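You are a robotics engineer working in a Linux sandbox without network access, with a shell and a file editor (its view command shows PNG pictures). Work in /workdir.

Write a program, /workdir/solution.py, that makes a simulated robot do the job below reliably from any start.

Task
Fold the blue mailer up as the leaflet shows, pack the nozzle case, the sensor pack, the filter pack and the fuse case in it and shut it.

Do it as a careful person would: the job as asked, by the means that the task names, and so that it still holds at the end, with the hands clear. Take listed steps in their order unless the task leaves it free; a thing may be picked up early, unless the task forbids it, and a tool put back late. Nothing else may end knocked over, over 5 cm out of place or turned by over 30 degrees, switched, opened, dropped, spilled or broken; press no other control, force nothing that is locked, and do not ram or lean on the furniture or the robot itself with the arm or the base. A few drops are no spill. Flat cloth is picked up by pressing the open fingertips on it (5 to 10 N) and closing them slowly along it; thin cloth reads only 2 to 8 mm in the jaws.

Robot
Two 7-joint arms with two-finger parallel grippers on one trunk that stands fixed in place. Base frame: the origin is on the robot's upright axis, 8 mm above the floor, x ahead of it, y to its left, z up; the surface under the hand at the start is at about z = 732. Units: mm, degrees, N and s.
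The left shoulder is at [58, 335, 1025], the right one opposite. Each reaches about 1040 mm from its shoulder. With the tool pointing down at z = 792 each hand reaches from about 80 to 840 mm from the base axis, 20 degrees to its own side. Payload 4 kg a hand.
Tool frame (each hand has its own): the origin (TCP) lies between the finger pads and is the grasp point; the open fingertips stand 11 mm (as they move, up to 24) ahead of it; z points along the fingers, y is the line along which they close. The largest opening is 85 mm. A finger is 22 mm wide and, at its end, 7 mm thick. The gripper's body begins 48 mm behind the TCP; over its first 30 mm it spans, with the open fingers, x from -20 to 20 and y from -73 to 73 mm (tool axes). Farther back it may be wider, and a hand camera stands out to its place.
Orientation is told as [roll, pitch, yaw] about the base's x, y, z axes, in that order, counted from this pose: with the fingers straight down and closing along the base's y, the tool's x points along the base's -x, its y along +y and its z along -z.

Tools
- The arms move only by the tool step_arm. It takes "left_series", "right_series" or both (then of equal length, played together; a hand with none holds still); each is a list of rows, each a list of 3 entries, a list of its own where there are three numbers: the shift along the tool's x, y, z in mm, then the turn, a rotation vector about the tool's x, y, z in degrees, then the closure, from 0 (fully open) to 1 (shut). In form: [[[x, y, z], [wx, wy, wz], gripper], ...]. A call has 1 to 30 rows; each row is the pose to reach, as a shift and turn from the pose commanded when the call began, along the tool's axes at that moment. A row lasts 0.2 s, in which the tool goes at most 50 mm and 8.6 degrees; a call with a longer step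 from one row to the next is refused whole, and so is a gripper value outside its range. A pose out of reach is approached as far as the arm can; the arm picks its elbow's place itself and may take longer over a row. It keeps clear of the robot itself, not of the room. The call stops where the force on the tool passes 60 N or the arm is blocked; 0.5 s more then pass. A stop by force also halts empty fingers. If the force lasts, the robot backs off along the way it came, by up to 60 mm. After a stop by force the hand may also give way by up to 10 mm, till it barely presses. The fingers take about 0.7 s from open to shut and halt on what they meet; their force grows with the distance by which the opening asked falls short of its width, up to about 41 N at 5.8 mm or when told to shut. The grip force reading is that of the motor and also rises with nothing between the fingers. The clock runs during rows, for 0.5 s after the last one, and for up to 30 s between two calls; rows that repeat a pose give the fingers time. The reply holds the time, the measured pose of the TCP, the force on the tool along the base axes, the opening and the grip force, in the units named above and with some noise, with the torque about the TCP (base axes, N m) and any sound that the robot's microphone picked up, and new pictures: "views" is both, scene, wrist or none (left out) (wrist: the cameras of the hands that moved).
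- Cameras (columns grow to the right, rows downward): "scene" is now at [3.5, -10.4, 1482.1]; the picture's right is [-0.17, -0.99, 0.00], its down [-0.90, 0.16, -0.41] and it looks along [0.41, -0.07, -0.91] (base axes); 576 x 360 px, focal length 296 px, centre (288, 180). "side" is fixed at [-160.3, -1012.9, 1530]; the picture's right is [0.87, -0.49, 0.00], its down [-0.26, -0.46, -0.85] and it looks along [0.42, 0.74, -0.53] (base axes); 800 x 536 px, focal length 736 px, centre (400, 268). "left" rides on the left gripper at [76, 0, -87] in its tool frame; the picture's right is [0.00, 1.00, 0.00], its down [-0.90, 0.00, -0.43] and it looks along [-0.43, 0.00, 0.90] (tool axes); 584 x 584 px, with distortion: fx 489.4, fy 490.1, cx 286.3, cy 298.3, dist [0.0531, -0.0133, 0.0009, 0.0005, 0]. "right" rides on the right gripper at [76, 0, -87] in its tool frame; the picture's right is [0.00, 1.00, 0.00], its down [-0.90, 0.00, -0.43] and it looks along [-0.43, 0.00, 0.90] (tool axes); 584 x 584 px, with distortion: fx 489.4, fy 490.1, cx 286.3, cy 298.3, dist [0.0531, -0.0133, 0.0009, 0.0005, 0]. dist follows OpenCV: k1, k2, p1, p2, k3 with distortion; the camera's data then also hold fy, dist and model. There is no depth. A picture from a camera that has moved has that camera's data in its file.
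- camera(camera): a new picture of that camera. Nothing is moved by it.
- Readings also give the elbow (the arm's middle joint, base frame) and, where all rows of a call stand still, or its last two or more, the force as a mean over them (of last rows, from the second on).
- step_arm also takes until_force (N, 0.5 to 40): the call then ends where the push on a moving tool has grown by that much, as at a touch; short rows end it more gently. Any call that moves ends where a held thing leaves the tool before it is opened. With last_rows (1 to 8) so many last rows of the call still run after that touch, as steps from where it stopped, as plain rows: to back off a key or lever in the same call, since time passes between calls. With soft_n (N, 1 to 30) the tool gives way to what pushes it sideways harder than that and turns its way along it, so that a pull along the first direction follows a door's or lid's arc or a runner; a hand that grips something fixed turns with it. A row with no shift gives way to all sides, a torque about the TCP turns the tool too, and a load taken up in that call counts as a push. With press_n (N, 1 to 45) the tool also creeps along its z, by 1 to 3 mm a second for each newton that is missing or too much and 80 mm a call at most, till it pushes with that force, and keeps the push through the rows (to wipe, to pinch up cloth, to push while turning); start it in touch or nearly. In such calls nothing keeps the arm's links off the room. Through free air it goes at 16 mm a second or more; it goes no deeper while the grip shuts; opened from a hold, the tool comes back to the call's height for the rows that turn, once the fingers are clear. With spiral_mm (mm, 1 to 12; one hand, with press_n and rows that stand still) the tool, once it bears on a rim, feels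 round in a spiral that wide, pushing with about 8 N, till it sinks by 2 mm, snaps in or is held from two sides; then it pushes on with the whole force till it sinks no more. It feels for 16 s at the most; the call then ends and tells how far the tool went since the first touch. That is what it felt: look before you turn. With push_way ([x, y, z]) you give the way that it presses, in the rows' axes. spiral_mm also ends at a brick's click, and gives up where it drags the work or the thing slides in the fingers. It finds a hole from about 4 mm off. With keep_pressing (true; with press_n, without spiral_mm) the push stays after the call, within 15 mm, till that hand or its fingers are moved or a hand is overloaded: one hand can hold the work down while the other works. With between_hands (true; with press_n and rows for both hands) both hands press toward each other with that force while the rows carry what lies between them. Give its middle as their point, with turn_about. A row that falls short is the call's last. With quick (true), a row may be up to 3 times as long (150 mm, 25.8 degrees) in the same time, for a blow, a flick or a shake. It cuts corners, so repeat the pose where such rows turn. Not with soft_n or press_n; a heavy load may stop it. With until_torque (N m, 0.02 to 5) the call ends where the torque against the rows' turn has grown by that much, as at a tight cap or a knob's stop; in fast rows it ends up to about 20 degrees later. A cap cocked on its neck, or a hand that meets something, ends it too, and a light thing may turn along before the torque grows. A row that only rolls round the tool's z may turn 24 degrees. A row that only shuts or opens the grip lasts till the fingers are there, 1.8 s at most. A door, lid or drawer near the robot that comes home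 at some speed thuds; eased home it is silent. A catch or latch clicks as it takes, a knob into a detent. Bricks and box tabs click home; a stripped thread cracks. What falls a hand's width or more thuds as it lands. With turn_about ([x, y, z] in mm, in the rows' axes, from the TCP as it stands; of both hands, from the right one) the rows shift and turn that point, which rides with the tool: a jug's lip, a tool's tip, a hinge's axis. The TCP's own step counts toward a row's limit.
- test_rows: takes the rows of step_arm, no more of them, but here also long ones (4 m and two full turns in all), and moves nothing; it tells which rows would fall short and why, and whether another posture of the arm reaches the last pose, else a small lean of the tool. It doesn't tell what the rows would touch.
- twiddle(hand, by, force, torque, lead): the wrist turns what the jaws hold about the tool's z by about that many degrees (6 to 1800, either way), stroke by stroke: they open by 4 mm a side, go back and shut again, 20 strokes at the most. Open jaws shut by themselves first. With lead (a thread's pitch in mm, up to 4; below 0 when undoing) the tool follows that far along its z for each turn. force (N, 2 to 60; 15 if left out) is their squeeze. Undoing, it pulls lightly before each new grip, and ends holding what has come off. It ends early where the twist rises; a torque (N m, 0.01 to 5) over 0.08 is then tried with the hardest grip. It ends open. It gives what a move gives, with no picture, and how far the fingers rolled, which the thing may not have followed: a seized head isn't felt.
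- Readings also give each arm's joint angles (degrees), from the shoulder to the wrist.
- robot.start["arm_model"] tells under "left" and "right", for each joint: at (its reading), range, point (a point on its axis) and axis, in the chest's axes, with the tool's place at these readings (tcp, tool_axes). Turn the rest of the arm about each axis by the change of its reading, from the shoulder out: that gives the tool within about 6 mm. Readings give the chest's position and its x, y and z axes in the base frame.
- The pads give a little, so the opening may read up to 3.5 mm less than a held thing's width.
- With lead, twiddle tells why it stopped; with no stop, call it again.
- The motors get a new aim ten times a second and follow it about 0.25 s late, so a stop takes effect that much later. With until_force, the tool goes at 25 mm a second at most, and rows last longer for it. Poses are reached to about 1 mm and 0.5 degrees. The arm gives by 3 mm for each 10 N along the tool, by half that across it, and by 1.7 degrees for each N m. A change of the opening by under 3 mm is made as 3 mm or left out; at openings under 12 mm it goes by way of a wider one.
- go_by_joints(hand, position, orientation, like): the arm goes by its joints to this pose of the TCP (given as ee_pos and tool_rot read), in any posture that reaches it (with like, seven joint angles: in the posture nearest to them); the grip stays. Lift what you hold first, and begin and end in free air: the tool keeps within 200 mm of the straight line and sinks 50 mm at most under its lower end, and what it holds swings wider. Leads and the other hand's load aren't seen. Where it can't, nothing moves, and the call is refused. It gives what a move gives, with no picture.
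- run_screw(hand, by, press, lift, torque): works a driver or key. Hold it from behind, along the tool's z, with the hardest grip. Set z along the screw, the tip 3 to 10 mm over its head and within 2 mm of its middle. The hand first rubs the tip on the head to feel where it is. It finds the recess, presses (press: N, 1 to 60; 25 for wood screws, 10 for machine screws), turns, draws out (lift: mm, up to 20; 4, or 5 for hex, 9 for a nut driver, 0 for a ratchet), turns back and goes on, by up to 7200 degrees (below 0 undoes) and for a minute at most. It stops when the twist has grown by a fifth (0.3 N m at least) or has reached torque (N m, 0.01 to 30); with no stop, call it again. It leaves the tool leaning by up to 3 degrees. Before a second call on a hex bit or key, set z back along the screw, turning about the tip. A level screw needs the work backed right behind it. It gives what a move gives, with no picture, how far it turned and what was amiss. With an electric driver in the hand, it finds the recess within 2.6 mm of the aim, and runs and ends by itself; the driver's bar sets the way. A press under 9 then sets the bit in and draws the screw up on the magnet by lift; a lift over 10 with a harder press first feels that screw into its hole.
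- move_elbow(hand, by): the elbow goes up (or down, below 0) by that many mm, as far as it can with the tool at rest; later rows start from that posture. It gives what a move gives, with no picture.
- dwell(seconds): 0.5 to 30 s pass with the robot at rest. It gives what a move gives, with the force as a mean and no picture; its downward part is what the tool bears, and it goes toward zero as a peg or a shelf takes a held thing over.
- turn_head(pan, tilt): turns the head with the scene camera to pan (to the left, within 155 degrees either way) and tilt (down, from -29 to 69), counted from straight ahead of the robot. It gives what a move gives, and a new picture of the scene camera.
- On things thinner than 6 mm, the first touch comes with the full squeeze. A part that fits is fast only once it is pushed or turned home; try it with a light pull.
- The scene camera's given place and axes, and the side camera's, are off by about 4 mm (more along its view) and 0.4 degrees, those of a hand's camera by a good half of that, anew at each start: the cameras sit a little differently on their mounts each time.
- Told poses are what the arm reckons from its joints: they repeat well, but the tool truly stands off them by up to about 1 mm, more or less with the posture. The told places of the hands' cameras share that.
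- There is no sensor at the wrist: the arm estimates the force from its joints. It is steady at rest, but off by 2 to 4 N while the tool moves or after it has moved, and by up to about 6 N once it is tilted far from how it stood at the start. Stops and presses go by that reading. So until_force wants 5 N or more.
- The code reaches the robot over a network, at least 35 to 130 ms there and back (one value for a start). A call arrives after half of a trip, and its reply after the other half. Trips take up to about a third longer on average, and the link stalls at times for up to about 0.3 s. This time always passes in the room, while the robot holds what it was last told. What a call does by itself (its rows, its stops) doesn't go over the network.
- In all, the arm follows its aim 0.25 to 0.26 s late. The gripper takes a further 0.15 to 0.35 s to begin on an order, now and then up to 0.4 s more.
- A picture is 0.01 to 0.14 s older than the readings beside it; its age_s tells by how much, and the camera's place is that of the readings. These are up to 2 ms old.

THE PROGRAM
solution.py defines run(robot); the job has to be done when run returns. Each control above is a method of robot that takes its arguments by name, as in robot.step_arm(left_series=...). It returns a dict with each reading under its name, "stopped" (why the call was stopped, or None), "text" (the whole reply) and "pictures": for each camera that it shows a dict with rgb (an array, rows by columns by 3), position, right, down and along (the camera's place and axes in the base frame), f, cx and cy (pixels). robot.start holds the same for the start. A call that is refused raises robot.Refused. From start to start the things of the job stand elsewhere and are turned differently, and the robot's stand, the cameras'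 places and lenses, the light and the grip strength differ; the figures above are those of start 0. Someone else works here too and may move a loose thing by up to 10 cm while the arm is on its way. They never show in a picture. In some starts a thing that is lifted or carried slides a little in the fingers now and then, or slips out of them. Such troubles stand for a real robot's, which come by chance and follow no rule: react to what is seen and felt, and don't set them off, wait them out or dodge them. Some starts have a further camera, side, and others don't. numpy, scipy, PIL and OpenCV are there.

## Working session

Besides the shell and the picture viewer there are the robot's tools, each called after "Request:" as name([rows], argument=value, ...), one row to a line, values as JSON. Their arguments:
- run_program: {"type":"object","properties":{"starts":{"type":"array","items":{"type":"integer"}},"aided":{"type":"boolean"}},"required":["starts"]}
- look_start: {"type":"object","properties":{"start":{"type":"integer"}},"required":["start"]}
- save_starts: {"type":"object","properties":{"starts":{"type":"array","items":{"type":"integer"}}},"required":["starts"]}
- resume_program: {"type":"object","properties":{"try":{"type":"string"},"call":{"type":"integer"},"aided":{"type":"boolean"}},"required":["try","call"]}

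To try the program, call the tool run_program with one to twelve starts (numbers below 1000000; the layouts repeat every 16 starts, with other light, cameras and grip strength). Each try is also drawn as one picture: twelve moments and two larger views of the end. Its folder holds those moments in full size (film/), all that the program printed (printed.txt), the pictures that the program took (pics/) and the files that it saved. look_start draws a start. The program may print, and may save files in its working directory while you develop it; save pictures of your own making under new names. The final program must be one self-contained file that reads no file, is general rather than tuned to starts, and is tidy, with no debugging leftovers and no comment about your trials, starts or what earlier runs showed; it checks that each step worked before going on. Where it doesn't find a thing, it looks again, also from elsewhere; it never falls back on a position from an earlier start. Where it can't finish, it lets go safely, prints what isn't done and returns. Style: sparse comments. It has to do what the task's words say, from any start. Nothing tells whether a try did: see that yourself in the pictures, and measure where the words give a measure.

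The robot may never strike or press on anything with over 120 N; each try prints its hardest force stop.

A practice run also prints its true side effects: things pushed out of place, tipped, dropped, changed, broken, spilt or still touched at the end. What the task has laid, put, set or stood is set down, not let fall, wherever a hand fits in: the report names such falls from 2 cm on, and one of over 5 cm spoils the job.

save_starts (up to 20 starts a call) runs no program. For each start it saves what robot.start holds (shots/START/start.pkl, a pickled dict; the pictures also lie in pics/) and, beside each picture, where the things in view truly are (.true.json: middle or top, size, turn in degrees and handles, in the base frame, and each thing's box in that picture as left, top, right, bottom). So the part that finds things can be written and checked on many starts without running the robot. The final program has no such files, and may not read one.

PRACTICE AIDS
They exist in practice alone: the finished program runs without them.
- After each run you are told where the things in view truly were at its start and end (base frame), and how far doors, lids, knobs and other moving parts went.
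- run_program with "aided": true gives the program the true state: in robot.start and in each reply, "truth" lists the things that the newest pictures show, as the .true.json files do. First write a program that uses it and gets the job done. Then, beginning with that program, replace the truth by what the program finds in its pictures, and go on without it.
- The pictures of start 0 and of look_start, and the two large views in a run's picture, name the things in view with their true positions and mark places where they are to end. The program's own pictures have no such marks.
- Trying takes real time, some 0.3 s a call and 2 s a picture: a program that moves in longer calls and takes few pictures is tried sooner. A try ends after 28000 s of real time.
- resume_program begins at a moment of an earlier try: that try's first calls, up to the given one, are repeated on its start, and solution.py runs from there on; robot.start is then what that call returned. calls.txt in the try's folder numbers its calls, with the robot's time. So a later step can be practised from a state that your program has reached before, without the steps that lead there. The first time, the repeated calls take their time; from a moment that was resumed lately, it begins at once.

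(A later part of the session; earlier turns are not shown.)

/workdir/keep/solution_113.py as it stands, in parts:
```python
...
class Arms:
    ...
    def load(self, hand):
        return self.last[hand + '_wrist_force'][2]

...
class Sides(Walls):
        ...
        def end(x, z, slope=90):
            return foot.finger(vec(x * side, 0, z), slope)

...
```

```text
truly, at the end (base frame, mm): blue mailer middle [433.0, -6.0, 735.0], turned -91.0 degrees; nozzle case middle [436.0, -65.0, 745.0], turned -2.0 degrees; blue mailer inside top [437.0, -6.0, 737.0], turned -91.0 degrees; sensor pack middle [436.0, 55.0, 745.0], turned 0.0 degrees; filter pack middle [457.0, -3.0, 745.0], turned 89.0 degrees; fuse case middle [417.0, -2.0, 745.0], turned -91.0 degrees; blue mailer left wall top middle [435.0, 90.0, 792.0], turned to 92.1 degrees (shut 90.0, open 0.0); blue mailer right wall top middle [432.0, -101.0, 792.0], turned to 92.6 degrees (shut 90.0, open 0.0); blue mailer left lid wing middle [435.0, 81.0, 769.0], turned to 91.1 degrees (shut 90.0, open 0.0); blue mailer right lid wing middle [433.0, -91.0, 769.0], turned to 95.4 degrees (shut 90.0, open 0.0); blue mailer left outer wall middle [435.0, 93.0, 764.0], turned to 89.5 degrees (shut 90.0, open 0.0); blue mailer right outer wall middle [432.0, -104.0, 764.0], turned to 89.5 degrees (shut 90.0, open 0.0); blue mailer left inner wall middle [434.0, 86.0, 764.0], turned to 87.2 degrees (shut 90.0, open 0.0); blue mailer right inner wall middle [432.0, -97.0, 764.0], turned to 86.7 degrees (shut 90.0, open 0.0); blue mailer left front ear middle [403.0, 90.0, 763.0], turned to 89.5 degrees (shut 90.0, open 0.0); blue mailer right front ear middle [400.0, -100.0, 763.0], turned to 89.5 degrees (shut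 90.0, open 0.0)
truly, parts that move: blue mailer right lid wing turns from 90 (shut) to 0 (open) degrees: 0 at the start, 0 to 166.6 on the way, 95.4 at the end; blue mailer right back ear turns from 90 (shut) to 0 (open) degrees: 0 at the start, -67.4 to 161.3 on the way, 89.5 at the end; blue mailer tuck flap turns from 90 (shut) to 0 (open) degrees: -0 at the start, -0 to 95.6 on the way, 88 at the end; blue mailer lid turns from 90 (shut) to 0 (open) degrees: -0 at the start, -68.9 to 91.5 on the way, 91.5 at the end; blue mailer front wall turns from 90 (shut) to 0 (open) degrees: 0 at the start, 0 to 144.5 on the way, 89.3 at the end; blue mailer back wall turns from 90 (shut) to 0 (open) degrees: -0 at the start, -0 to 157.3 on the way, 90.9 at the end; blue mailer right wall top turns from 90 (shut) to 0 (open) degrees: 0 at the start, 0 to 99.1 on the way, 92.6 at the end; blue mailer right inner wall turns from 90 (shut) to 0 (open) degrees: 0 at the start, 0 to 109.4 on the way, 86.7 at the end
Setback: stopped in row 23 (left hand): the held thing left the tool; the commanded pose is now the measured one
Setback: stopped in row 11 (right hand): the held thing left the tool; the commanded pose is now the measured one
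The mailer is folded, packed and shut.

start 246: the program ran to its end; ended at 854 s after 536 calls; force stops 0; side effects: none; picture: runs/113_start246/film.png
truly, at the start (base frame, mm): blue mailer middle [467.0, -77.0, 749.0], turned -80.0 degrees; nozzle case middle [408.0, 214.0, 755.0], turned 73.0 degrees; blue mailer inside top [471.0, -76.0, 750.0], turned -80.0 degrees; sensor pack middle [508.0, 181.0, 756.0], turned 95.0 degrees; filter pack middle [337.0, -460.0, 755.0], turned -88.0 degrees; fuse case middle [543.0, -375.0, 755.0], turned -143.0 degrees; blue mailer left back ear middle [529.0, 56.0, 749.0], turned to 0.0 degrees (shut 90.0, open 0.0); blue mailer left lid wing middle [615.0, 59.0, 749.0], turned to 0.0 degrees (shut 90.0, open 0.0); blue mailer left wall top middle [440.0, 80.0, 749.0], turned to 0.0 degrees (shut 90.0, open 0.0); blue mailer left outer wall middle [445.0, 48.0, 749.0], turned to -0.0 degrees (shut 90.0, open 0.0); blue mailer left inner wall middle [434.0, 111.0, 749.0], turned to 0.0 degrees (shut 90.0, open 0.0); blue mailer back wall middle [551.0, -62.0, 749.0], turned to -0.0 degrees (shut 90.0, open 0.0); blue mailer right inner wall middle [501.0, -264.0, 749.0], turned to 0.0 degrees (shut 90.0, open 0.0); blue mailer right wall top middle [495.0, -233.0, 749.0], turned to 0.0 degrees (shut 90.0, open 0.0); blue mailer lid middle [633.0, -47.0, 749.0], turned to -0.0 degrees (shut 90.0, open 0.0); blue mailer right outer wall middle [490.0, -202.0, 749.0], turned to -0.0 degrees (shut 90.0, open 0.0)
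truly, at the end (base frame, mm): blue mailer middle [436.0, -9.0, 749.0], turned -89.0 degrees; nozzle case middle [441.0, -66.0, 758.0], turned 0.0 degrees; blue mailer inside top [440.0, -9.0, 750.0], turned -89.0 degrees; sensor pack middle [438.0, 53.0, 759.0], turned 2.0 degrees; filter pack middle [459.0, -5.0, 758.0], turned 90.0 degrees; fuse case middle [417.0, -4.0, 758.0], turned -90.0 degrees; blue mailer right wall top middle [437.0, -104.0, 806.0], turned to 92.8 degrees (shut 90.0, open 0.0); blue mailer left wall top middle [435.0, 86.0, 806.0], turned to 92.0 degrees (shut 90.0, open 0.0); blue mailer right lid wing middle [437.0, -94.0, 783.0], turned to 95.4 degrees (shut 90.0, open 0.0); blue mailer right outer wall middle [437.0, -107.0, 778.0], turned to 89.5 degrees (shut 90.0, open 0.0); blue mailer left lid wing middle [435.0, 77.0, 783.0], turned to 93.4 degrees (shut 90.0, open 0.0); blue mailer left outer wall middle [435.0, 90.0, 778.0], turned to 89.5 degrees (shut 90.0, open 0.0); blue mailer right inner wall middle [437.0, -100.0, 778.0], turned to 86.5 degrees (shut 90.0, open 0.0); blue mailer right front ear middle [405.0, -104.0, 776.0], turned to 89.5 degrees (shut 90.0, open 0.0); blue mailer left inner wall middle [435.0, 83.0, 778.0], turned to 87.3 degrees (shut 90.0, open 0.0); blue mailer left front ear middle [403.0, 86.0, 776.0], turned to 89.5 degrees (shut 90.0, open 0.0)
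truly, parts that move: blue mailer left back ear turns from 90 (shut) to 0 (open) degrees: 0 at the start, -52.1 to 160.1 on the way, 89.5 at the end; blue mailer left lid wing turns from 90 (shut) to 0 (open) degrees: 0 at the start, 0 to 163.1 on the way, 93.4 at the end; blue mailer left wall top turns from 90 (shut) to 0 (open) degrees: 0 at the start, 0 to 99.1 on the way, 92 at the end; blue mailer left outer wall turns from 90 (shut) to 0 (open) degrees: -0 at the start, -0 to 90.4 on the way, 89.5 at the end; blue mailer left inner wall turns from 90 (shut) to 0 (open) degrees: 0 at the start, 0 to 100.6 on the way, 87.3 at the end; blue mailer back wall turns from 90 (shut) to 0 (open) degrees: -0 at the start, -0 to 153.2 on the way, 90.9 at the end; blue mailer right inner wall turns from 90 (shut) to 0 (open) degrees: 0 at the start, 0 to 110.3 on the way, 86.5 at the end; blue mailer right wall top turns from 90 (shut) to 0 (open) degrees: 0 at the start, 0 to 99.2 on the way, 92.8 at the end
Setback: stopped in row 17 (left hand): the held thing left the tool; the commanded pose is now the measured one
Setback: stopped in row 24 (left hand): the held thing left the tool; the commanded pose is now the measured one
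Setback: stopped in row 19 (left hand): the held thing left the tool; the commanded pose is now the measured one
The mailer is folded, packed and shut.

start 317: the program ran to its end; ended at 734 s after 476 calls; force stops 0; side effects: none; picture: runs/113_start317/film.png
truly, at the start (base frame, mm): blue mailer middle [507.0, 91.0, 738.0], turned -179.0 degrees; nozzle case middle [687.0, 251.0, 745.0], turned -117.0 degrees; blue mailer inside top [507.0, 87.0, 740.0], turned -179.0 degrees; sensor pack middle [491.0, 280.0, 745.0], turned -47.0 degrees; filter pack middle [645.0, -293.0, 745.0], turned -80.0 degrees; fuse case middle [362.0, -270.0, 745.0], turned 20.0 degrees; blue mailer front wall middle [505.0, 176.0, 738.0], turned to 0.0 degrees (shut 90.0, open 0.0); blue mailer right front ear middle [385.0, 173.0, 738.0], turned to -0.0 degrees (shut 90.0, open 0.0); blue mailer tuck flap middle [512.0, -157.0, 738.0], turned to -0.0 degrees (shut 90.0, open 0.0); blue mailer left front ear middle [625.0, 178.0, 738.0], turned to -0.0 degrees (shut 90.0, open 0.0); blue mailer right lid wing middle [402.0, -80.0, 738.0], turned to 0.0 degrees (shut 90.0, open 0.0); blue mailer lid middle [510.0, -77.0, 738.0], turned to -0.0 degrees (shut 90.0, open 0.0); blue mailer right outer wall middle [380.0, 89.0, 738.0], turned to -0.0 degrees (shut 90.0, open 0.0); blue mailer left outer wall middle [634.0, 94.0, 738.0], turned to -0.0 degrees (shut 90.0, open 0.0); blue mailer right wall top middle [348.0, 88.0, 738.0], turned to 0.0 degrees (shut 90.0, open 0.0); blue mailer right back ear middle [389.0, 5.0, 738.0], turned to 0.0 degrees (shut 90.0, open 0.0)
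truly, at the end (base frame, mm): blue mailer middle [430.0, -1.0, 738.0], turned -91.0 degrees; nozzle case middle [433.0, -58.0, 748.0], turned 180.0 degrees; blue mailer inside top [434.0, -1.0, 740.0], turned -91.0 degrees; sensor pack middle [433.0, 62.0, 748.0], turned -179.0 degrees; filter pack middle [457.0, 4.0, 748.0], turned 89.0 degrees; fuse case middle [414.0, 4.0, 748.0], turned 89.0 degrees; blue mailer right wall top middle [428.0, -96.0, 795.0], turned to 93.0 degrees (shut 90.0, open 0.0); blue mailer left wall top middle [431.0, 94.0, 795.0], turned to 92.5 degrees (shut 90.0, open 0.0); blue mailer right lid wing middle [429.0, -86.0, 772.0], turned to 93.9 degrees (shut 90.0, open 0.0); blue mailer left lid wing middle [432.0, 86.0, 772.0], turned to 91.5 degrees (shut 90.0, open 0.0); blue mailer right outer wall middle [428.0, -99.0, 767.0], turned to 89.5 degrees (shut 90.0, open 0.0); blue mailer left outer wall middle [432.0, 98.0, 767.0], turned to 89.5 degrees (shut 90.0, open 0.0); blue mailer right inner wall middle [428.0, -92.0, 767.0], turned to 86.3 degrees (shut 90.0, open 0.0); blue mailer left inner wall middle [431.0, 91.0, 767.0], turned to 86.8 degrees (shut 90.0, open 0.0); blue mailer left front ear middle [400.0, 95.0, 766.0], turned to 89.6 degrees (shut 90.0, open 0.0); blue mailer right front ear middle [397.0, -95.0, 766.0], turned to 89.5 degrees (shut 90.0, open 0.0)
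truly, parts that move: blue mailer front wall turns from 90 (shut) to 0 (open) degrees: 0 at the start, 0 to 143.4 on the way, 89.4 at the end; blue mailer right front ear turns from 90 (shut) to 0 (open) degrees: -0 at the start, -19.5 to 163.7 on the way, 89.5 at the end; blue mailer tuck flap turns from 90 (shut) to 0 (open) degrees: -0 at the start, -0 to 95.4 on the way, 88 at the end; blue mailer left front ear turns from 90 (shut) to 0 (open) degrees: -0 at the start, -19.5 to 160.5 on the way, 89.6 at the end; blue mailer right lid wing turns from 90 (shut) to 0 (open) degrees: 0 at the start, 0 to 164.8 on the way, 93.9 at the end; blue mailer lid turns from 90 (shut) to 0 (open) degrees: -0 at the start, -67 to 91.5 on the way, 91.5 at the end; blue mailer right outer wall turns from 90 (shut) to 0 (open) degrees: -0 at the start, -0 to 90.5 on the way, 89.5 at the end; blue mailer left outer wall turns from 90 (shut) to 0 (open) degrees: -0 at the start, -0 to 90.5 on the way, 89.5 at the end
The mailer is folded, packed and shut.

start 264: the program ran to its end; ended at 813 s after 505 calls; force stops 0; side effects: none; picture: runs/113_start264/film.png
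truly, at the start (base frame, mm): blue mailer middle [613.0, -194.0, 745.0], turned 84.0 degrees; nozzle case middle [374.0, 267.0, 751.0], turned -135.0 degrees; blue mailer inside top [609.0, -193.0, 746.0], turned 84.0 degrees; sensor pack middle [479.0, 301.0, 752.0], turned 118.0 degrees; filter pack middle [330.0, -300.0, 751.0], turned -45.0 degrees; fuse case middle [393.0, -434.0, 751.0], turned 176.0 degrees; blue mailer left lid wing middle [433.0, -282.0, 745.0], turned to 0.0 degrees (shut 90.0, open 0.0); blue mailer left back ear middle [516.0, -303.0, 745.0], turned to 0.0 degrees (shut 90.0, open 0.0); blue mailer lid middle [445.0, -175.0, 745.0], turned to -0.0 degrees (shut 90.0, open 0.0); blue mailer back wall middle [528.0, -184.0, 745.0], turned to -0.0 degrees (shut 90.0, open 0.0); blue mailer left outer wall middle [599.0, -320.0, 745.0], turned to -0.0 degrees (shut 90.0, open 0.0); blue mailer left wall top middle [595.0, -351.0, 745.0], turned to 0.0 degrees (shut 90.0, open 0.0); blue mailer tuck flap middle [366.0, -166.0, 745.0], turned to -0.0 degrees (shut 90.0, open 0.0); blue mailer right lid wing middle [456.0, -68.0, 745.0], turned to 0.0 degrees (shut 90.0, open 0.0); blue mailer left inner wall middle [592.0, -383.0, 745.0], turned to 0.0 degrees (shut 90.0, open 0.0); blue mailer right back ear middle [543.0, -65.0, 745.0], turned to 0.0 degrees (shut 90.0, open 0.0)
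truly, at the end (base frame, mm): blue mailer middle [450.0, 4.0, 745.0], turned -93.0 degrees; nozzle case middle [449.0, -54.0, 754.0], turned 175.0 degrees; blue mailer inside top [454.0, 4.0, 746.0], turned -93.0 degrees; sensor pack middle [455.0, 66.0, 755.0], turned -2.0 degrees; filter pack middle [475.0, 6.0, 754.0], turned 87.0 degrees; blue mailer right wall top middle [446.0, -91.0, 802.0], turned to 92.8 degrees (shut 90.0, open 0.0); blue mailer left wall top middle [455.0, 100.0, 802.0], turned to 91.9 degrees (shut 90.0, open 0.0); blue mailer right lid wing middle [447.0, -80.0, 779.0], turned to 95.4 degrees (shut 90.0, open 0.0); blue mailer right outer wall middle [446.0, -94.0, 774.0], turned to 89.5 degrees (shut 90.0, open 0.0); blue mailer left lid wing middle [455.0, 91.0, 779.0], turned to 91.0 degrees (shut 90.0, open 0.0); blue mailer left outer wall middle [455.0, 103.0, 774.0], turned to 89.5 degrees (shut 90.0, open 0.0); blue mailer right inner wall middle [446.0, -87.0, 774.0], turned to 86.5 degrees (shut 90.0, open 0.0); blue mailer left front ear middle [423.0, 101.0, 772.0], turned to 89.5 degrees (shut 90.0, open 0.0); blue mailer left inner wall middle [455.0, 96.0, 774.0], turned to 87.4 degrees (shut 90.0, open 0.0); blue mailer right front ear middle [414.0, -89.0, 772.0], turned to 89.5 degrees (shut 90.0, open 0.0); blue mailer right back ear middle [477.0, -92.0, 772.0], turned to 89.5 degrees (shut 90.0, open 0.0)
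truly, parts that move: blue mailer left lid wing turns from 90 (shut) to 0 (open) degrees: 0 at the start, 0 to 159.4 on the way, 91 at the end; blue mailer left back ear turns from 90 (shut) to 0 (open) degrees: 0 at the start, -67.1 to 160.1 on the way, 89.5 at the end; blue mailer lid turns from 90 (shut) to 0 (open) degrees: -0 at the start, -70.1 to 91.5 on the way, 91.5 at the end; blue mailer back wall turns from 90 (shut) to 0 (open) degrees: -0 at the start, -0 to 157.7 on the way, 90.9 at the end; blue mailer left outer wall turns from 90 (shut) to 0 (open) degrees: -0 at the start, -0 to 90.4 on the way, 89.5 at the end; blue mailer left wall top turns from 90 (shut) to 0 (open) degrees: 0 at the start, 0 to 98.9 on the way, 91.9 at the end; blue mailer tuck flap turns from 90 (shut) to 0 (open) degrees: -0 at the start, -0 to 94.7 on the way, 88 at the end; blue mailer right lid wing turns from 90 (shut) to 0 (open) degrees: 0 at the start, 0 to 166.5 on the way, 95.4 at the end
The mailer is folded, packed and shut.

start 300: the program ran to its end; ended at 753 s after 498 calls; force stops 0; side effects: none; picture: runs/113_start300/film.png
truly, at the start (base frame, mm): blue mailer middle [523.0, 98.0, 734.0], turned 107.0 degrees; nozzle case middle [352.0, 352.0, 741.0], turned 169.0 degrees; blue mailer inside top [520.0, 96.0, 736.0], turned 107.0 degrees; sensor pack middle [491.0, 456.0, 741.0], turned 135.0 degrees; filter pack middle [368.0, -182.0, 741.0], turned -10.0 degrees; fuse case middle [450.0, -196.0, 741.0], turned -168.0 degrees; blue mailer right inner wall middle [469.0, 280.0, 734.0], turned to 0.0 degrees (shut 90.0, open 0.0); blue mailer left lid wing middle [392.0, -54.0, 734.0], turned to 0.0 degrees (shut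 90.0, open 0.0); blue mailer left back ear middle [477.0, -41.0, 734.0], turned to 0.0 degrees (shut 90.0, open 0.0); blue mailer right wall top middle [478.0, 250.0, 734.0], turned to 0.0 degrees (shut 90.0, open 0.0); blue mailer right front ear middle [569.0, 236.0, 734.0], turned to -0.0 degrees (shut 90.0, open 0.0); blue mailer left inner wall middle [578.0, -85.0, 734.0], turned to 0.0 degrees (shut 90.0, open 0.0); blue mailer right outer wall middle [487.0, 219.0, 734.0], turned to -0.0 degrees (shut 90.0, open 0.0); blue mailer left wall top middle [569.0, -55.0, 734.0], turned to 0.0 degrees (shut 90.0, open 0.0); blue mailer left outer wall middle [560.0, -24.0, 734.0], turned to -0.0 degrees (shut 90.0, open 0.0); blue mailer lid middle [362.0, 49.0, 734.0], turned to -0.0 degrees (shut 90.0, open 0.0)
truly, at the end (base frame, mm): blue mailer middle [451.0, -18.0, 734.0], turned -91.0 degrees; nozzle case middle [451.0, -76.0, 744.0], turned -2.0 degrees; blue mailer inside top [455.0, -18.0, 736.0], turned -91.0 degrees; sensor pack middle [452.0, 43.0, 744.0], turned 0.0 degrees; filter pack middle [476.0, -15.0, 744.0], turned 88.0 degrees; fuse case middle [432.0, -13.0, 744.0], turned -91.0 degrees; blue mailer left wall top middle [453.0, 77.0, 791.0], turned to 91.4 degrees (shut 90.0, open 0.0); blue mailer right wall top middle [448.0, -113.0, 791.0], turned to 93.0 degrees (shut 90.0, open 0.0); blue mailer left lid wing middle [453.0, 68.0, 768.0], turned to 92.1 degrees (shut 90.0, open 0.0); blue mailer left outer wall middle [453.0, 80.0, 763.0], turned to 89.5 degrees (shut 90.0, open 0.0); blue mailer right lid wing middle [449.0, -103.0, 768.0], turned to 95.0 degrees (shut 90.0, open 0.0); blue mailer right outer wall middle [448.0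, -117.0, 763.0], turned to 89.5 degrees (shut 90.0, open 0.0); blue mailer left inner wall middle [453.0, 73.0, 763.0], turned to 87.9 degrees (shut 90.0, open 0.0); blue mailer left front ear middle [421.0, 78.0, 762.0], turned to 89.5 degrees (shut 90.0, open 0.0); blue mailer right inner wall middle [448.0, -110.0, 763.0], turned to 86.3 degrees (shut 90.0, open 0.0); blue mailer right front ear middle [416.0, -113.0, 762.0], turned to 89.5 degrees (shut 90.0, open 0.0)
truly, parts that move: blue mailer right inner wall turns from 90 (shut) to 0 (open) degrees: 0 at the start, 0 to 100.8 on the way, 86.3 at the end; blue mailer left lid wing turns from 90 (shut) to 0 (open) degrees: 0 at the start, 0 to 162.4 on the way, 92.1 at the end; blue mailer left back ear turns from 90 (shut) to 0 (open) degrees: 0 at the start, -67.1 to 158.6 on the way, 89.5 at the end; blue mailer right wall top turns from 90 (shut) to 0 (open) degrees: 0 at the start, 0 to 98.9 on the way, 93 at the end; blue mailer right front ear turns from 90 (shut) to 0 (open) degrees: -0 at the start, -21.1 to 160.4 on the way, 89.5 at the end; blue mailer left inner wall turns from 90 (shut) to 0 (open) degrees: 0 at the start, 0 to 107.3 on the way, 87.9 at the end; blue mailer right outer wall turns from 90 (shut) to 0 (open) degrees: -0 at the start, -0 to 90.5 on the way, 89.5 at the end; blue mailer left wall top turns from 90 (shut) to 0 (open) degrees: 0 at the start, 0 to 98.9 on the way, 91.4 at the end
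Setback: the fingers find nothing to press on
The mailer is folded, packed and shut.

start 291: the program ran to its end; ended at 811 s after 557 calls; force stops 0; side effects: none; picture: runs/113_start291/film.png
truly, at the start (base frame, mm): blue mailer middle [442.0, 14.0, 738.0], turned -126.0 degrees; nozzle case middle [497.0, 453.0, 744.0], turned 24.0 degrees; blue mailer inside top [445.0, 11.0, 739.0], turned -126.0 degrees; sensor pack middle [363.0, 446.0, 745.0], turned 120.0 degrees; filter pack middle [439.0, -247.0, 744.0], turned 44.0 degrees; fuse case middle [536.0, -302.0, 744.0], turned -31.0 degrees; blue mailer right lid wing middle [517.0, -173.0, 738.0], turned to 0.0 degrees (shut 90.0, open 0.0); blue mailer left front ear middle [444.0, 160.0, 738.0], turned to -0.0 degrees (shut 90.0, open 0.0); blue mailer right back ear middle [441.0, -132.0, 738.0], turned to 0.0 degrees (shut 90.0, open 0.0); blue mailer lid middle [579.0, -84.0, 738.0], turned to -0.0 degrees (shut 90.0, open 0.0); blue mailer left inner wall middle [553.0, 168.0, 738.0], turned to 0.0 degrees (shut 90.0, open 0.0); blue mailer left wall top middle [535.0, 143.0, 738.0], turned to 0.0 degrees (shut 90.0, open 0.0); blue mailer back wall middle [511.0, -36.0, 738.0], turned to -0.0 degrees (shut 90.0, open 0.0); blue mailer left outer wall middle [516.0, 117.0, 738.0], turned to -0.0 degrees (shut 90.0, open 0.0); blue mailer tuck flap middle [644.0, -131.0, 738.0], turned to -0.0 degrees (shut 90.0, open 0.0); blue mailer right outer wall middle [368.0, -90.0, 738.0], turned to -0.0 degrees (shut 90.0, open 0.0)
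truly, at the end (base frame, mm): blue mailer middle [446.0, -6.0, 738.0], turned -90.0 degrees; nozzle case middle [450.0, -64.0, 747.0], turned -180.0 degrees; blue mailer inside top [450.0, -6.0, 739.0], turned -90.0 degrees; sensor pack middle [446.0, 56.0, 748.0], turned 2.0 degrees; filter pack middle [469.0, -2.0, 747.0], turned -90.0 degrees; fuse case middle [429.0, -2.0, 747.0], turned -90.0 degrees; blue mailer right wall top middle [447.0, -101.0, 795.0], turned to 92.8 degrees (shut 90.0, open 0.0); blue mailer left wall top middle [446.0, 89.0, 795.0], turned to 91.2 degrees (shut 90.0, open 0.0); blue mailer right lid wing middle [447.0, -91.0, 772.0], turned to 96.0 degrees (shut 90.0, open 0.0); blue mailer right outer wall middle [447.0, -104.0, 766.0], turned to 89.5 degrees (shut 90.0, open 0.0); blue mailer right inner wall middle [447.0, -97.0, 766.0], turned to 86.5 degrees (shut 90.0, open 0.0); blue mailer left lid wing middle [446.0, 79.0, 772.0], turned to 96.1 degrees (shut 90.0, open 0.0); blue mailer left outer wall middle [446.0, 93.0, 766.0], turned to 89.5 degrees (shut 90.0, open 0.0); blue mailer right front ear middle [415.0, -101.0, 765.0], turned to 89.5 degrees (shut 90.0, open 0.0); blue mailer left inner wall middle [446.0, 86.0, 767.0], turned to 88.1 degrees (shut 90.0, open 0.0); blue mailer left front ear middle [414.0, 89.0, 765.0], turned to 89.5 degrees (shut 90.0, open 0.0)
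truly, parts that move: blue mailer right lid wing turns from 90 (shut) to 0 (open) degrees: 0 at the start, 0 to 168.6 on the way, 96 at the end; blue mailer left front ear turns from 90 (shut) to 0 (open) degrees: -0 at the start, -18.6 to 159 on the way, 89.5 at the end; blue mailer right back ear turns from 90 (shut) to 0 (open) degrees: 0 at the start, -79.9 to 157.3 on the way, 89.5 at the end; blue mailer lid turns from 90 (shut) to 0 (open) degrees: -0 at the start, -69 to 91.5 on the way, 91.5 at the end; blue mailer left inner wall turns from 90 (shut) to 0 (open) degrees: 0 at the start, 0 to 110.2 on the way, 88.1 at the end; blue mailer left wall top turns from 90 (shut) to 0 (open) degrees: 0 at the start, 0 to 98.3 on the way, 91.2 at the end; blue mailer back wall turns from 90 (shut) to 0 (open) degrees: -0 at the start, -0 to 158 on the way, 90.9 at the end; blue mailer left outer wall turns from 90 (shut) to 0 (open) degrees: -0 at the start, -0 to 90.5 on the way, 89.5 at the end
Setback: stopped in row 4 (left hand): the held thing left the tool; the commanded pose is now the measured one
Setback: stopped in row 4 (left hand): the held thing left the tool; the commanded pose is now the measured one
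Setback: stopped in row 19 (right hand): the held thing left the tool; the commanded pose is now the measured one
The mailer is folded, packed and shut.

start 310: the program ran to its end; ended at 774 s after 489 calls; force stops 0; side effects: none; picture: runs/113_start310/film.png
truly, at the start (base frame, mm): blue mailer middle [467.0, -77.0, 749.0], turned -80.0 degrees; nozzle case middle [408.0, 214.0, 755.0], turned 73.0 degrees; blue mailer inside top [471.0, -76.0, 750.0], turned -80.0 degrees; sensor pack middle [508.0, 181.0, 756.0], turned 95.0 degrees; filter pack middle [337.0, -460.0, 755.0], turned -88.0 degrees; fuse case middle [543.0, -375.0, 755.0], turned -143.0 degrees; blue mailer left back ear middle [529.0, 56.0, 749.0], turned to 0.0 degrees (shut 90.0, open 0.0); blue mailer left lid wing middle [615.0, 59.0, 749.0], turned to 0.0 degrees (shut 90.0, open 0.0); blue mailer left wall top middle [440.0, 80.0, 749.0], turned to 0.0 degrees (shut 90.0, open 0.0); blue mailer left inner wall middle [434.0, 111.0, 749.0], turned to 0.0 degrees (shut 90.0, open 0.0); blue mailer left outer wall middle [445.0, 48.0, 749.0], turned to -0.0 degrees (shut 90.0, open 0.0); blue mailer back wall middle [551.0, -62.0, 749.0], turned to -0.0 degrees (shut 90.0, open 0.0); blue mailer lid middle [633.0, -47.0, 749.0], turned to -0.0 degrees (shut 90.0, open 0.0); blue mailer left front ear middle [364.0, 27.0, 749.0], turned to -0.0 degrees (shut 90.0, open 0.0); blue mailer right inner wall middle [501.0, -264.0, 749.0], turned to 0.0 degrees (shut 90.0, open 0.0); blue mailer right wall top middle [495.0, -233.0, 749.0], turned to 0.0 degrees (shut 90.0, open 0.0)
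truly, at the end (base frame, mm): blue mailer middle [434.0, -3.0, 749.0], turned -90.0 degrees; nozzle case middle [439.0, -60.0, 758.0], turned -1.0 degrees; blue mailer inside top [438.0, -3.0, 750.0], turned -90.0 degrees; sensor pack middle [438.0, 61.0, 759.0], turned 2.0 degrees; filter pack middle [461.0, 3.0, 758.0], turned 90.0 degrees; fuse case middle [417.0, 3.0, 758.0], turned -90.0 degrees; blue mailer left wall top middle [435.0, 93.0, 806.0], turned to 92.1 degrees (shut 90.0, open 0.0); blue mailer right wall top middle [434.0, -98.0, 806.0], turned to 92.9 degrees (shut 90.0, open 0.0); blue mailer left lid wing middle [435.0, 84.0, 783.0], turned to 92.2 degrees (shut 90.0, open 0.0); blue mailer right lid wing middle [434.0, -89.0, 783.0], turned to 90.9 degrees (shut 90.0, open 0.0); blue mailer left outer wall middle [435.0, 96.0, 778.0], turned to 89.5 degrees (shut 90.0, open 0.0); blue mailer right outer wall middle [434.0, -101.0, 778.0], turned to 89.5 degrees (shut 90.0, open 0.0); blue mailer left inner wall middle [435.0, 89.0, 778.0], turned to 87.2 degrees (shut 90.0, open 0.0); blue mailer right inner wall middle [434.0, -94.0, 778.0], turned to 86.4 degrees (shut 90.0, open 0.0); blue mailer left front ear middle [403.0, 93.0, 776.0], turned to 89.5 degrees (shut 90.0, open 0.0); blue mailer right front ear middle [402.0, -98.0, 776.0], turned to 89.5 degrees (shut 90.0, open 0.0)
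truly, parts that move: blue mailer left back ear turns from 90 (shut) to 0 (open) degrees: 0 at the start, -73.6 to 158.4 on the way, 89.5 at the end; blue mailer left lid wing turns from 90 (shut) to 0 (open) degrees: 0 at the start, 0 to 162.3 on the way, 92.2 at the end; blue mailer left wall top turns from 90 (shut) to 0 (open) degrees: 0 at the start, 0 to 98.4 on the way, 92.1 at the end; blue mailer left inner wall turns from 90 (shut) to 0 (open) degrees: 0 at the start, 0 to 102.5 on the way, 87.2 at the end; blue mailer left outer wall turns from 90 (shut) to 0 (open) degrees: -0 at the start, -0 to 90.5 on the way, 89.5 at the end; blue mailer back wall turns from 90 (shut) to 0 (open) degrees: -0 at the start, -0 to 158.1 on the way, 90.9 at the end; blue mailer lid turns from 90 (shut) to 0 (open) degrees: -0 at the start, -70.2 to 91.5 on the way, 91.5 at the end; blue mailer left front ear turns from 90 (shut) to 0 (open) degrees: -0 at the start, -18.3 to 159.3 on the way, 89.5 at the end
The mailer is folded, packed and shut.
```

```bash
cd /workdir
python3 - <<'E'
import glob,json,cv2,numpy as np
rows=[]
for n in (236,280,261,273,221,308,246,317,264,300,291,310):
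    run='runs/113_start%d'%n
    fs=sorted(glob.glob(run+'/pics/*.png'),key=lambda f:int(f.split('/')[-1].split('_')[0]))
    hand=[(f,json.load(open(f[:-4]+'.json'))) for f in fs if 'left' in f or 'right' in f]
    low=[f for f,p in hand if 915<p['position'][2]<975 and abs(p['position'][1])<35 and p['along'][0]>0.38 and p['position'][0]<380]
    last=[f for f,p in hand if 'right' in f][-1]
    ims=[cv2.resize(cv2.imread(f),(220,220),interpolation=cv2.INTER_AREA) for f in (low[-1],last)]
    cv2.putText(ims[0],str(n),(4,16),0,.55,(0,255,255),2)
    rows.append(np.hstack(ims))
cv2.imwrite('v/end.png',np.vstack([np.hstack(rows[i:i+3]) for i in range(0,12,3)]))
E
```

```text
(no output)
```

View /workdir/v/end.png

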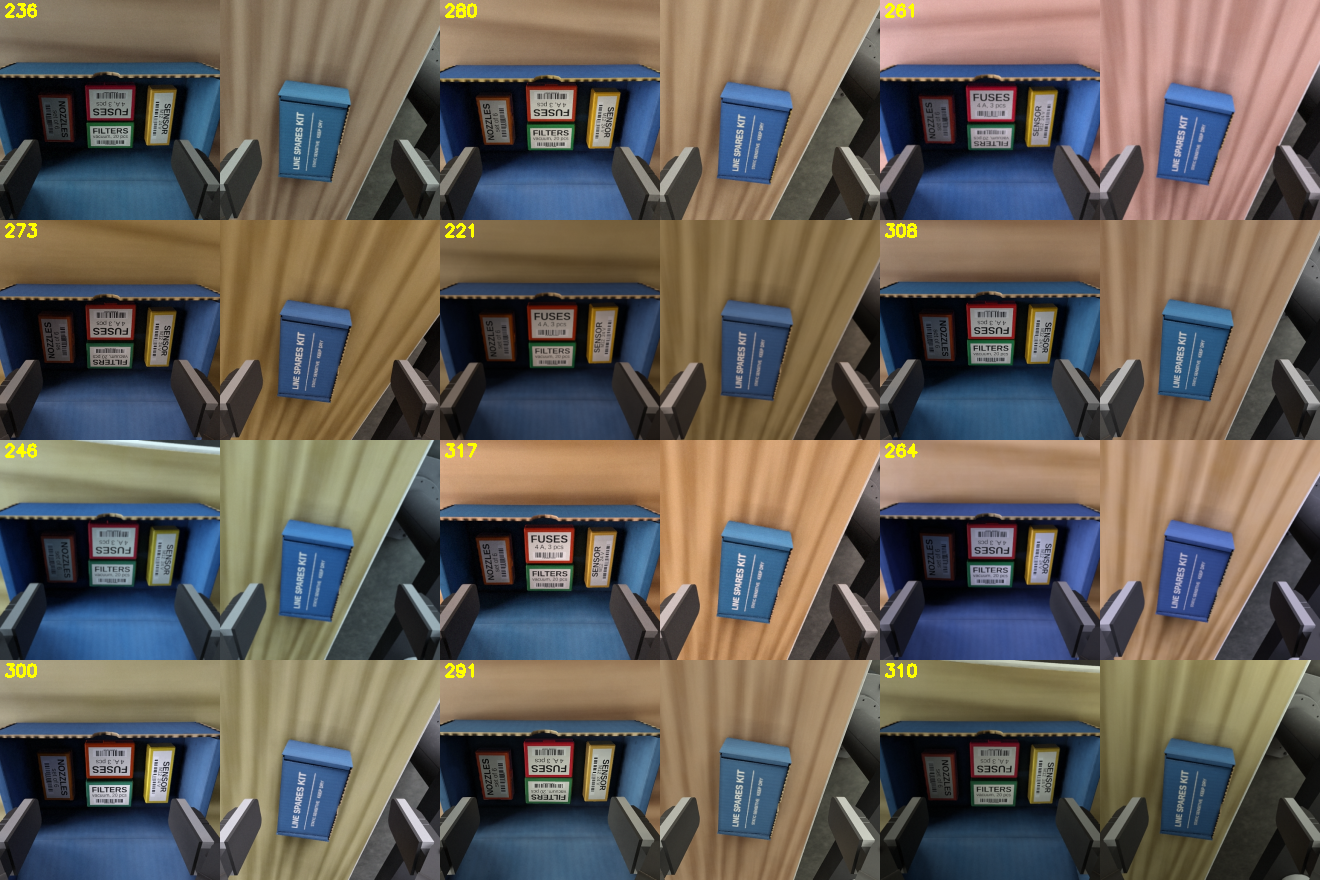

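```bash
cd /workdir; cmp solution.py keep/solution_113.py && grep -n "#" solution.py | cut -c1-140; grep -n "print(" solution.py | cut -c1-120
```

```text
157:                # Card that the fingers only pressed on also counts as a held thing.
180:# The mailer's frame: origin under the middle of its base, x along its length, y towards the lid.
187:# Where each pack is set down in the box, and whether it is gripped by its ends.
528:    # Packs in the box may have the table's colour.
539:    # The mailer and the leaflet together may cut the bare top in two.
656:# Heights of the fingertips: on a pack, carrying it over other packs, over the walls, and clear of the lid.
661:# Where a hand looks for packs: how far ahead and aside, the bearing of its camera and its lean.
712:        # The erected box looks much the same from behind.
866:        # The wrist cannot turn its camera through the bearing of its own shoulder.
1630:            # A pack that has slipped out just above its spot lies where it should.
1506:    def footprint(self, name):
1540:        corners = self.footprint(name)
1554:            middle, width = self.footprint(name).mean(0), np.ptp(self.footprint(name)[:, 0])
1646:        corners, spot = self.footprint(name), vec(*SPOTS[name][0])
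1685:            print('Setback:', trouble)
1708:            print('Not done:', ', '.join(what for what, _, _ in steps[i:]))
1710:    print('The mailer is folded, packed and shut.')
```

Request:
run_program(starts=[132,315,222,144,146,151,153,154,159,245,160,167])

```text
start 132: the program ran to its end; ended at 732 s after 481 calls; force stops 0; side effects: none; picture: runs/114_start132/film.png
truly, at the start (base frame, mm): blue mailer middle [511.0, 222.0, 735.0], turned -174.0 degrees; nozzle case middle [335.0, 392.0, 742.0], turned 86.0 degrees; blue mailer inside top [512.0, 218.0, 737.0], turned -174.0 degrees; sensor pack middle [400.0, 384.0, 742.0], turned -79.0 degrees; filter pack middle [336.0, 89.0, 742.0], turned -86.0 degrees; fuse case middle [372.0, -98.0, 742.0], turned 74.0 degrees; blue mailer right lid wing middle [423.0, 41.0, 735.0], turned to 0.0 degrees (shut 90.0, open 0.0); blue mailer right back ear middle [402.0, 125.0, 735.0], turned to 0.0 degrees (shut 90.0, open 0.0); blue mailer front wall middle [502.0, 306.0, 735.0], turned to 0.0 degrees (shut 90.0, open 0.0); blue mailer lid middle [530.0, 54.0, 735.0], turned to -0.0 degrees (shut 90.0, open 0.0); blue mailer left front ear middle [621.0, 318.0, 735.0], turned to -0.0 degrees (shut 90.0, open 0.0); blue mailer right wall top middle [353.0, 204.0, 735.0], turned to 0.0 degrees (shut 90.0, open 0.0); blue mailer right outer wall middle [385.0, 208.0, 735.0], turned to -0.0 degrees (shut 90.0, open 0.0); blue mailer right inner wall middle [322.0, 201.0, 735.0], turned to 0.0 degrees (shut 90.0, open 0.0); blue mailer tuck flap middle [539.0, -25.0, 735.0], turned to -0.0 degrees (shut 90.0, open 0.0); blue mailer back wall middle [521.0, 137.0, 735.0], turned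 to -0.0 degrees (shut 90.0, open 0.0)
truly, at the end (base frame, mm): blue mailer middle [449.0, -15.0, 735.0], turned -88.0 degrees; nozzle case middle [453.0, -74.0, 745.0], turned 0.0 degrees; blue mailer inside top [453.0, -15.0, 737.0], turned -88.0 degrees; sensor pack middle [448.0, 47.0, 745.0], turned -178.0 degrees; filter pack middle [474.0, -12.0, 745.0], turned 92.0 degrees; fuse case middle [431.0, -12.0, 745.0], turned -88.0 degrees; blue mailer right wall top middle [452.0, -111.0, 792.0], turned to 92.9 degrees (shut 90.0, open 0.0); blue mailer left wall top middle [445.0, 80.0, 792.0], turned to 91.7 degrees (shut 90.0, open 0.0); blue mailer right lid wing middle [453.0, -101.0, 769.0], turned to 94.8 degrees (shut 90.0, open 0.0); blue mailer right outer wall middle [453.0, -114.0, 764.0], turned to 89.5 degrees (shut 90.0, open 0.0); blue mailer left lid wing middle [446.0, 71.0, 769.0], turned to 92.0 degrees (shut 90.0, open 0.0); blue mailer left outer wall middle [445.0, 83.0, 764.0], turned to 89.5 degrees (shut 90.0, open 0.0); blue mailer right inner wall middle [452.0, -107.0, 764.0], turned to 86.4 degrees (shut 90.0, open 0.0); blue mailer right front ear middle [420.0, -112.0, 763.0], turned to 89.5 degrees (shut 90.0, open 0.0); blue mailer left inner wall middle [445.0, 76.0, 764.0], turned to 87.6 degrees (shut 90.0, open 0.0); blue mailer left front ear middle [413.0, 78.0, 763.0], turned to 89.5 degrees (shut 90.0, open 0.0)
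truly, parts that move: blue mailer right lid wing turns from 90 (shut) to 0 (open) degrees: 0 at the start, 0 to 166.3 on the way, 94.8 at the end; blue mailer right back ear turns from 90 (shut) to 0 (open) degrees: 0 at the start, -66.4 to 159 on the way, 89.5 at the end; blue mailer front wall turns from 90 (shut) to 0 (open) degrees: 0 at the start, 0 to 144.2 on the way, 89.3 at the end; blue mailer lid turns from 90 (shut) to 0 (open) degrees: -0 at the start, -68.8 to 91.5 on the way, 91.5 at the end; blue mailer left front ear turns from 90 (shut) to 0 (open) degrees: -0 at the start, -21.8 to 158.5 on the way, 89.5 at the end; blue mailer right wall top turns from 90 (shut) to 0 (open) degrees: 0 at the start, 0 to 99 on the way, 92.9 at the end; blue mailer right outer wall turns from 90 (shut) to 0 (open) degrees: -0 at the start, -0 to 90.5 on the way, 89.5 at the end; blue mailer right inner wall turns from 90 (shut) to 0 (open) degrees: 0 at the start, 0 to 103.2 on the way, 86.4 at the end
The mailer is folded, packed and shut.

start 315: the program ran to its end; ended at 722 s after 488 calls; force stops 0; side effects: none; picture: runs/114_start315/film.png
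truly, at the start (base frame, mm): blue mailer middle [450.0, -12.0, 733.0], turned -85.0 degrees; nozzle case middle [554.0, 310.0, 740.0], turned 117.0 degrees; blue mailer inside top [454.0, -12.0, 735.0], turned -85.0 degrees; sensor pack middle [669.0, 152.0, 740.0], turned 82.0 degrees; filter pack middle [373.0, -278.0, 740.0], turned 125.0 degrees; fuse case middle [466.0, -384.0, 740.0], turned 49.0 degrees; blue mailer left back ear middle [522.0, 114.0, 733.0], turned to 0.0 degrees (shut 90.0, open 0.0); blue mailer right inner wall middle [466.0, -202.0, 733.0], turned to 0.0 degrees (shut 90.0, open 0.0); blue mailer left wall top middle [436.0, 146.0, 733.0], turned to 0.0 degrees (shut 90.0, open 0.0); blue mailer left inner wall middle [433.0, 177.0, 733.0], turned to 0.0 degrees (shut 90.0, open 0.0); blue mailer left outer wall middle [438.0, 114.0, 733.0], turned to -0.0 degrees (shut 90.0, open 0.0); blue mailer left lid wing middle [609.0, 110.0, 733.0], turned to 0.0 degrees (shut 90.0, open 0.0); blue mailer right wall top middle [464.0, -171.0, 733.0], turned to 0.0 degrees (shut 90.0, open 0.0); blue mailer right outer wall middle [461.0, -139.0, 733.0], turned to -0.0 degrees (shut 90.0, open 0.0); blue mailer back wall middle [534.0, -5.0, 733.0], turned to -0.0 degrees (shut 90.0, open 0.0); blue mailer right front ear middle [377.0, -139.0, 733.0], turned to -0.0 degrees (shut 90.0, open 0.0)
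truly, at the end (base frame, mm): blue mailer middle [435.0, -7.0, 733.0], turned -90.0 degrees; nozzle case middle [439.0, -65.0, 743.0], turned 0.0 degrees; blue mailer inside top [439.0, -7.0, 735.0], turned -90.0 degrees; sensor pack middle [439.0, 56.0, 743.0], turned -1.0 degrees; filter pack middle [460.0, -3.0, 743.0], turned -90.0 degrees; fuse case middle [420.0, -3.0, 743.0], turned -91.0 degrees; blue mailer left wall top middle [435.0, 88.0, 790.0], turned to 91.9 degrees (shut 90.0, open 0.0); blue mailer right wall top middle [434.0, -102.0, 790.0], turned to 92.6 degrees (shut 90.0, open 0.0); blue mailer right lid wing middle [435.0, -94.0, 767.0], turned to 89.4 degrees (shut 90.0, open 0.0); blue mailer left lid wing middle [436.0, 80.0, 767.0], turned to 90.9 degrees (shut 90.0, open 0.0); blue mailer left outer wall middle [435.0, 91.0, 762.0], turned to 89.5 degrees (shut 90.0, open 0.0); blue mailer right outer wall middle [434.0, -106.0, 762.0], turned to 89.5 degrees (shut 90.0, open 0.0); blue mailer left inner wall middle [435.0, 84.0, 762.0], turned to 87.4 degrees (shut 90.0, open 0.0); blue mailer right inner wall middle [434.0, -99.0, 762.0], turned to 86.6 degrees (shut 90.0, open 0.0); blue mailer left front ear middle [403.0, 88.0, 761.0], turned to 89.5 degrees (shut 90.0, open 0.0); blue mailer right front ear middle [402.0, -102.0, 761.0], turned to 89.5 degrees (shut 90.0, open 0.0)
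truly, parts that move: blue mailer left back ear turns from 90 (shut) to 0 (open) degrees: 0 at the start, -62.2 to 159.4 on the way, 89.5 at the end; blue mailer right inner wall turns from 90 (shut) to 0 (open) degrees: 0 at the start, 0 to 109.8 on the way, 86.6 at the end; blue mailer left wall top turns from 90 (shut) to 0 (open) degrees: 0 at the start, 0 to 98.4 on the way, 91.9 at the end; blue mailer left inner wall turns from 90 (shut) to 0 (open) degrees: 0 at the start, 0 to 109.2 on the way, 87.4 at the end; blue mailer left outer wall turns from 90 (shut) to 0 (open) degrees: -0 at the start, -0 to 90.4 on the way, 89.5 at the end; blue mailer left lid wing turns from 90 (shut) to 0 (open) degrees: 0 at the start, 0 to 159.6 on the way, 90.9 at the end; blue mailer right wall top turns from 90 (shut) to 0 (open) degrees: 0 at the start, 0 to 99.3 on the way, 92.6 at the end; blue mailer right outer wall turns from 90 (shut) to 0 (open) degrees: -0 at the start, -0 to 90.5 on the way, 89.5 at the end
The mailer is folded, packed and shut.

start 222: the program ran to its end; ended at 735 s after 490 calls; force stops 0; side effects: none; picture: runs/114_start222/film.png
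truly, at the start (base frame, mm): blue mailer middle [544.0, 34.0, 748.0], turned -101.0 degrees; nozzle case middle [778.0, 273.0, 754.0], turned -15.0 degrees; blue mailer inside top [548.0, 33.0, 749.0], turned -101.0 degrees; sensor pack middle [649.0, 325.0, 755.0], turned -52.0 degrees; filter pack middle [415.0, -312.0, 754.0], turned 150.0 degrees; fuse case middle [515.0, -245.0, 754.0], turned -119.0 degrees; blue mailer left front ear middle [485.0, 168.0, 748.0], turned to -0.0 degrees (shut 90.0, open 0.0); blue mailer left inner wall middle [580.0, 221.0, 748.0], turned to 0.0 degrees (shut 90.0, open 0.0); blue mailer left wall top middle [574.0, 190.0, 748.0], turned to 0.0 degrees (shut 90.0, open 0.0); blue mailer right inner wall middle [509.0, -153.0, 748.0], turned to 0.0 degrees (shut 90.0, open 0.0); blue mailer left outer wall middle [568.0, 159.0, 748.0], turned to -0.0 degrees (shut 90.0, open 0.0); blue mailer right wall top middle [514.0, -122.0, 748.0], turned to 0.0 degrees (shut 90.0, open 0.0); blue mailer right front ear middle [440.0, -68.0, 748.0], turned to -0.0 degrees (shut 90.0, open 0.0); blue mailer right outer wall middle [520.0, -91.0, 748.0], turned to -0.0 degrees (shut 90.0, open 0.0); blue mailer front wall middle [461.0, 50.0, 748.0], turned to 0.0 degrees (shut 90.0, open 0.0); blue mailer left back ear middle [649.0, 136.0, 748.0], turned to 0.0 degrees (shut 90.0, open 0.0)
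truly, at the end (base frame, mm): blue mailer middle [463.0, -9.0, 748.0], turned -91.0 degrees; nozzle case middle [464.0, -68.0, 757.0], turned 179.0 degrees; blue mailer inside top [467.0, -9.0, 749.0], turned -91.0 degrees; sensor pack middle [466.0, 53.0, 758.0], turned 180.0 degrees; filter pack middle [486.0, -6.0, 757.0], turned -91.0 degrees; fuse case middle [444.0, -6.0, 757.0], turned 90.0 degrees; blue mailer right wall top middle [462.0, -105.0, 805.0], turned to 92.8 degrees (shut 90.0, open 0.0); blue mailer left wall top middle [464.0, 86.0, 805.0], turned to 91.9 degrees (shut 90.0, open 0.0); blue mailer right lid wing middle [462.0, -94.0, 782.0], turned to 97.1 degrees (shut 90.0, open 0.0); blue mailer left lid wing middle [464.0, 77.0, 782.0], turned to 91.5 degrees (shut 90.0, open 0.0); blue mailer right outer wall middle [462.0, -108.0, 777.0], turned to 89.5 degrees (shut 90.0, open 0.0); blue mailer left outer wall middle [464.0, 89.0, 777.0], turned to 89.5 degrees (shut 90.0, open 0.0); blue mailer right inner wall middle [462.0, -101.0, 777.0], turned to 86.5 degrees (shut 90.0, open 0.0); blue mailer left inner wall middle [463.0, 82.0, 777.0], turned to 87.4 degrees (shut 90.0, open 0.0); blue mailer right front ear middle [430.0, -104.0, 775.0], turned to 89.5 degrees (shut 90.0, open 0.0); blue mailer left front ear middle [432.0, 86.0, 775.0], turned to 89.5 degrees (shut 90.0, open 0.0)
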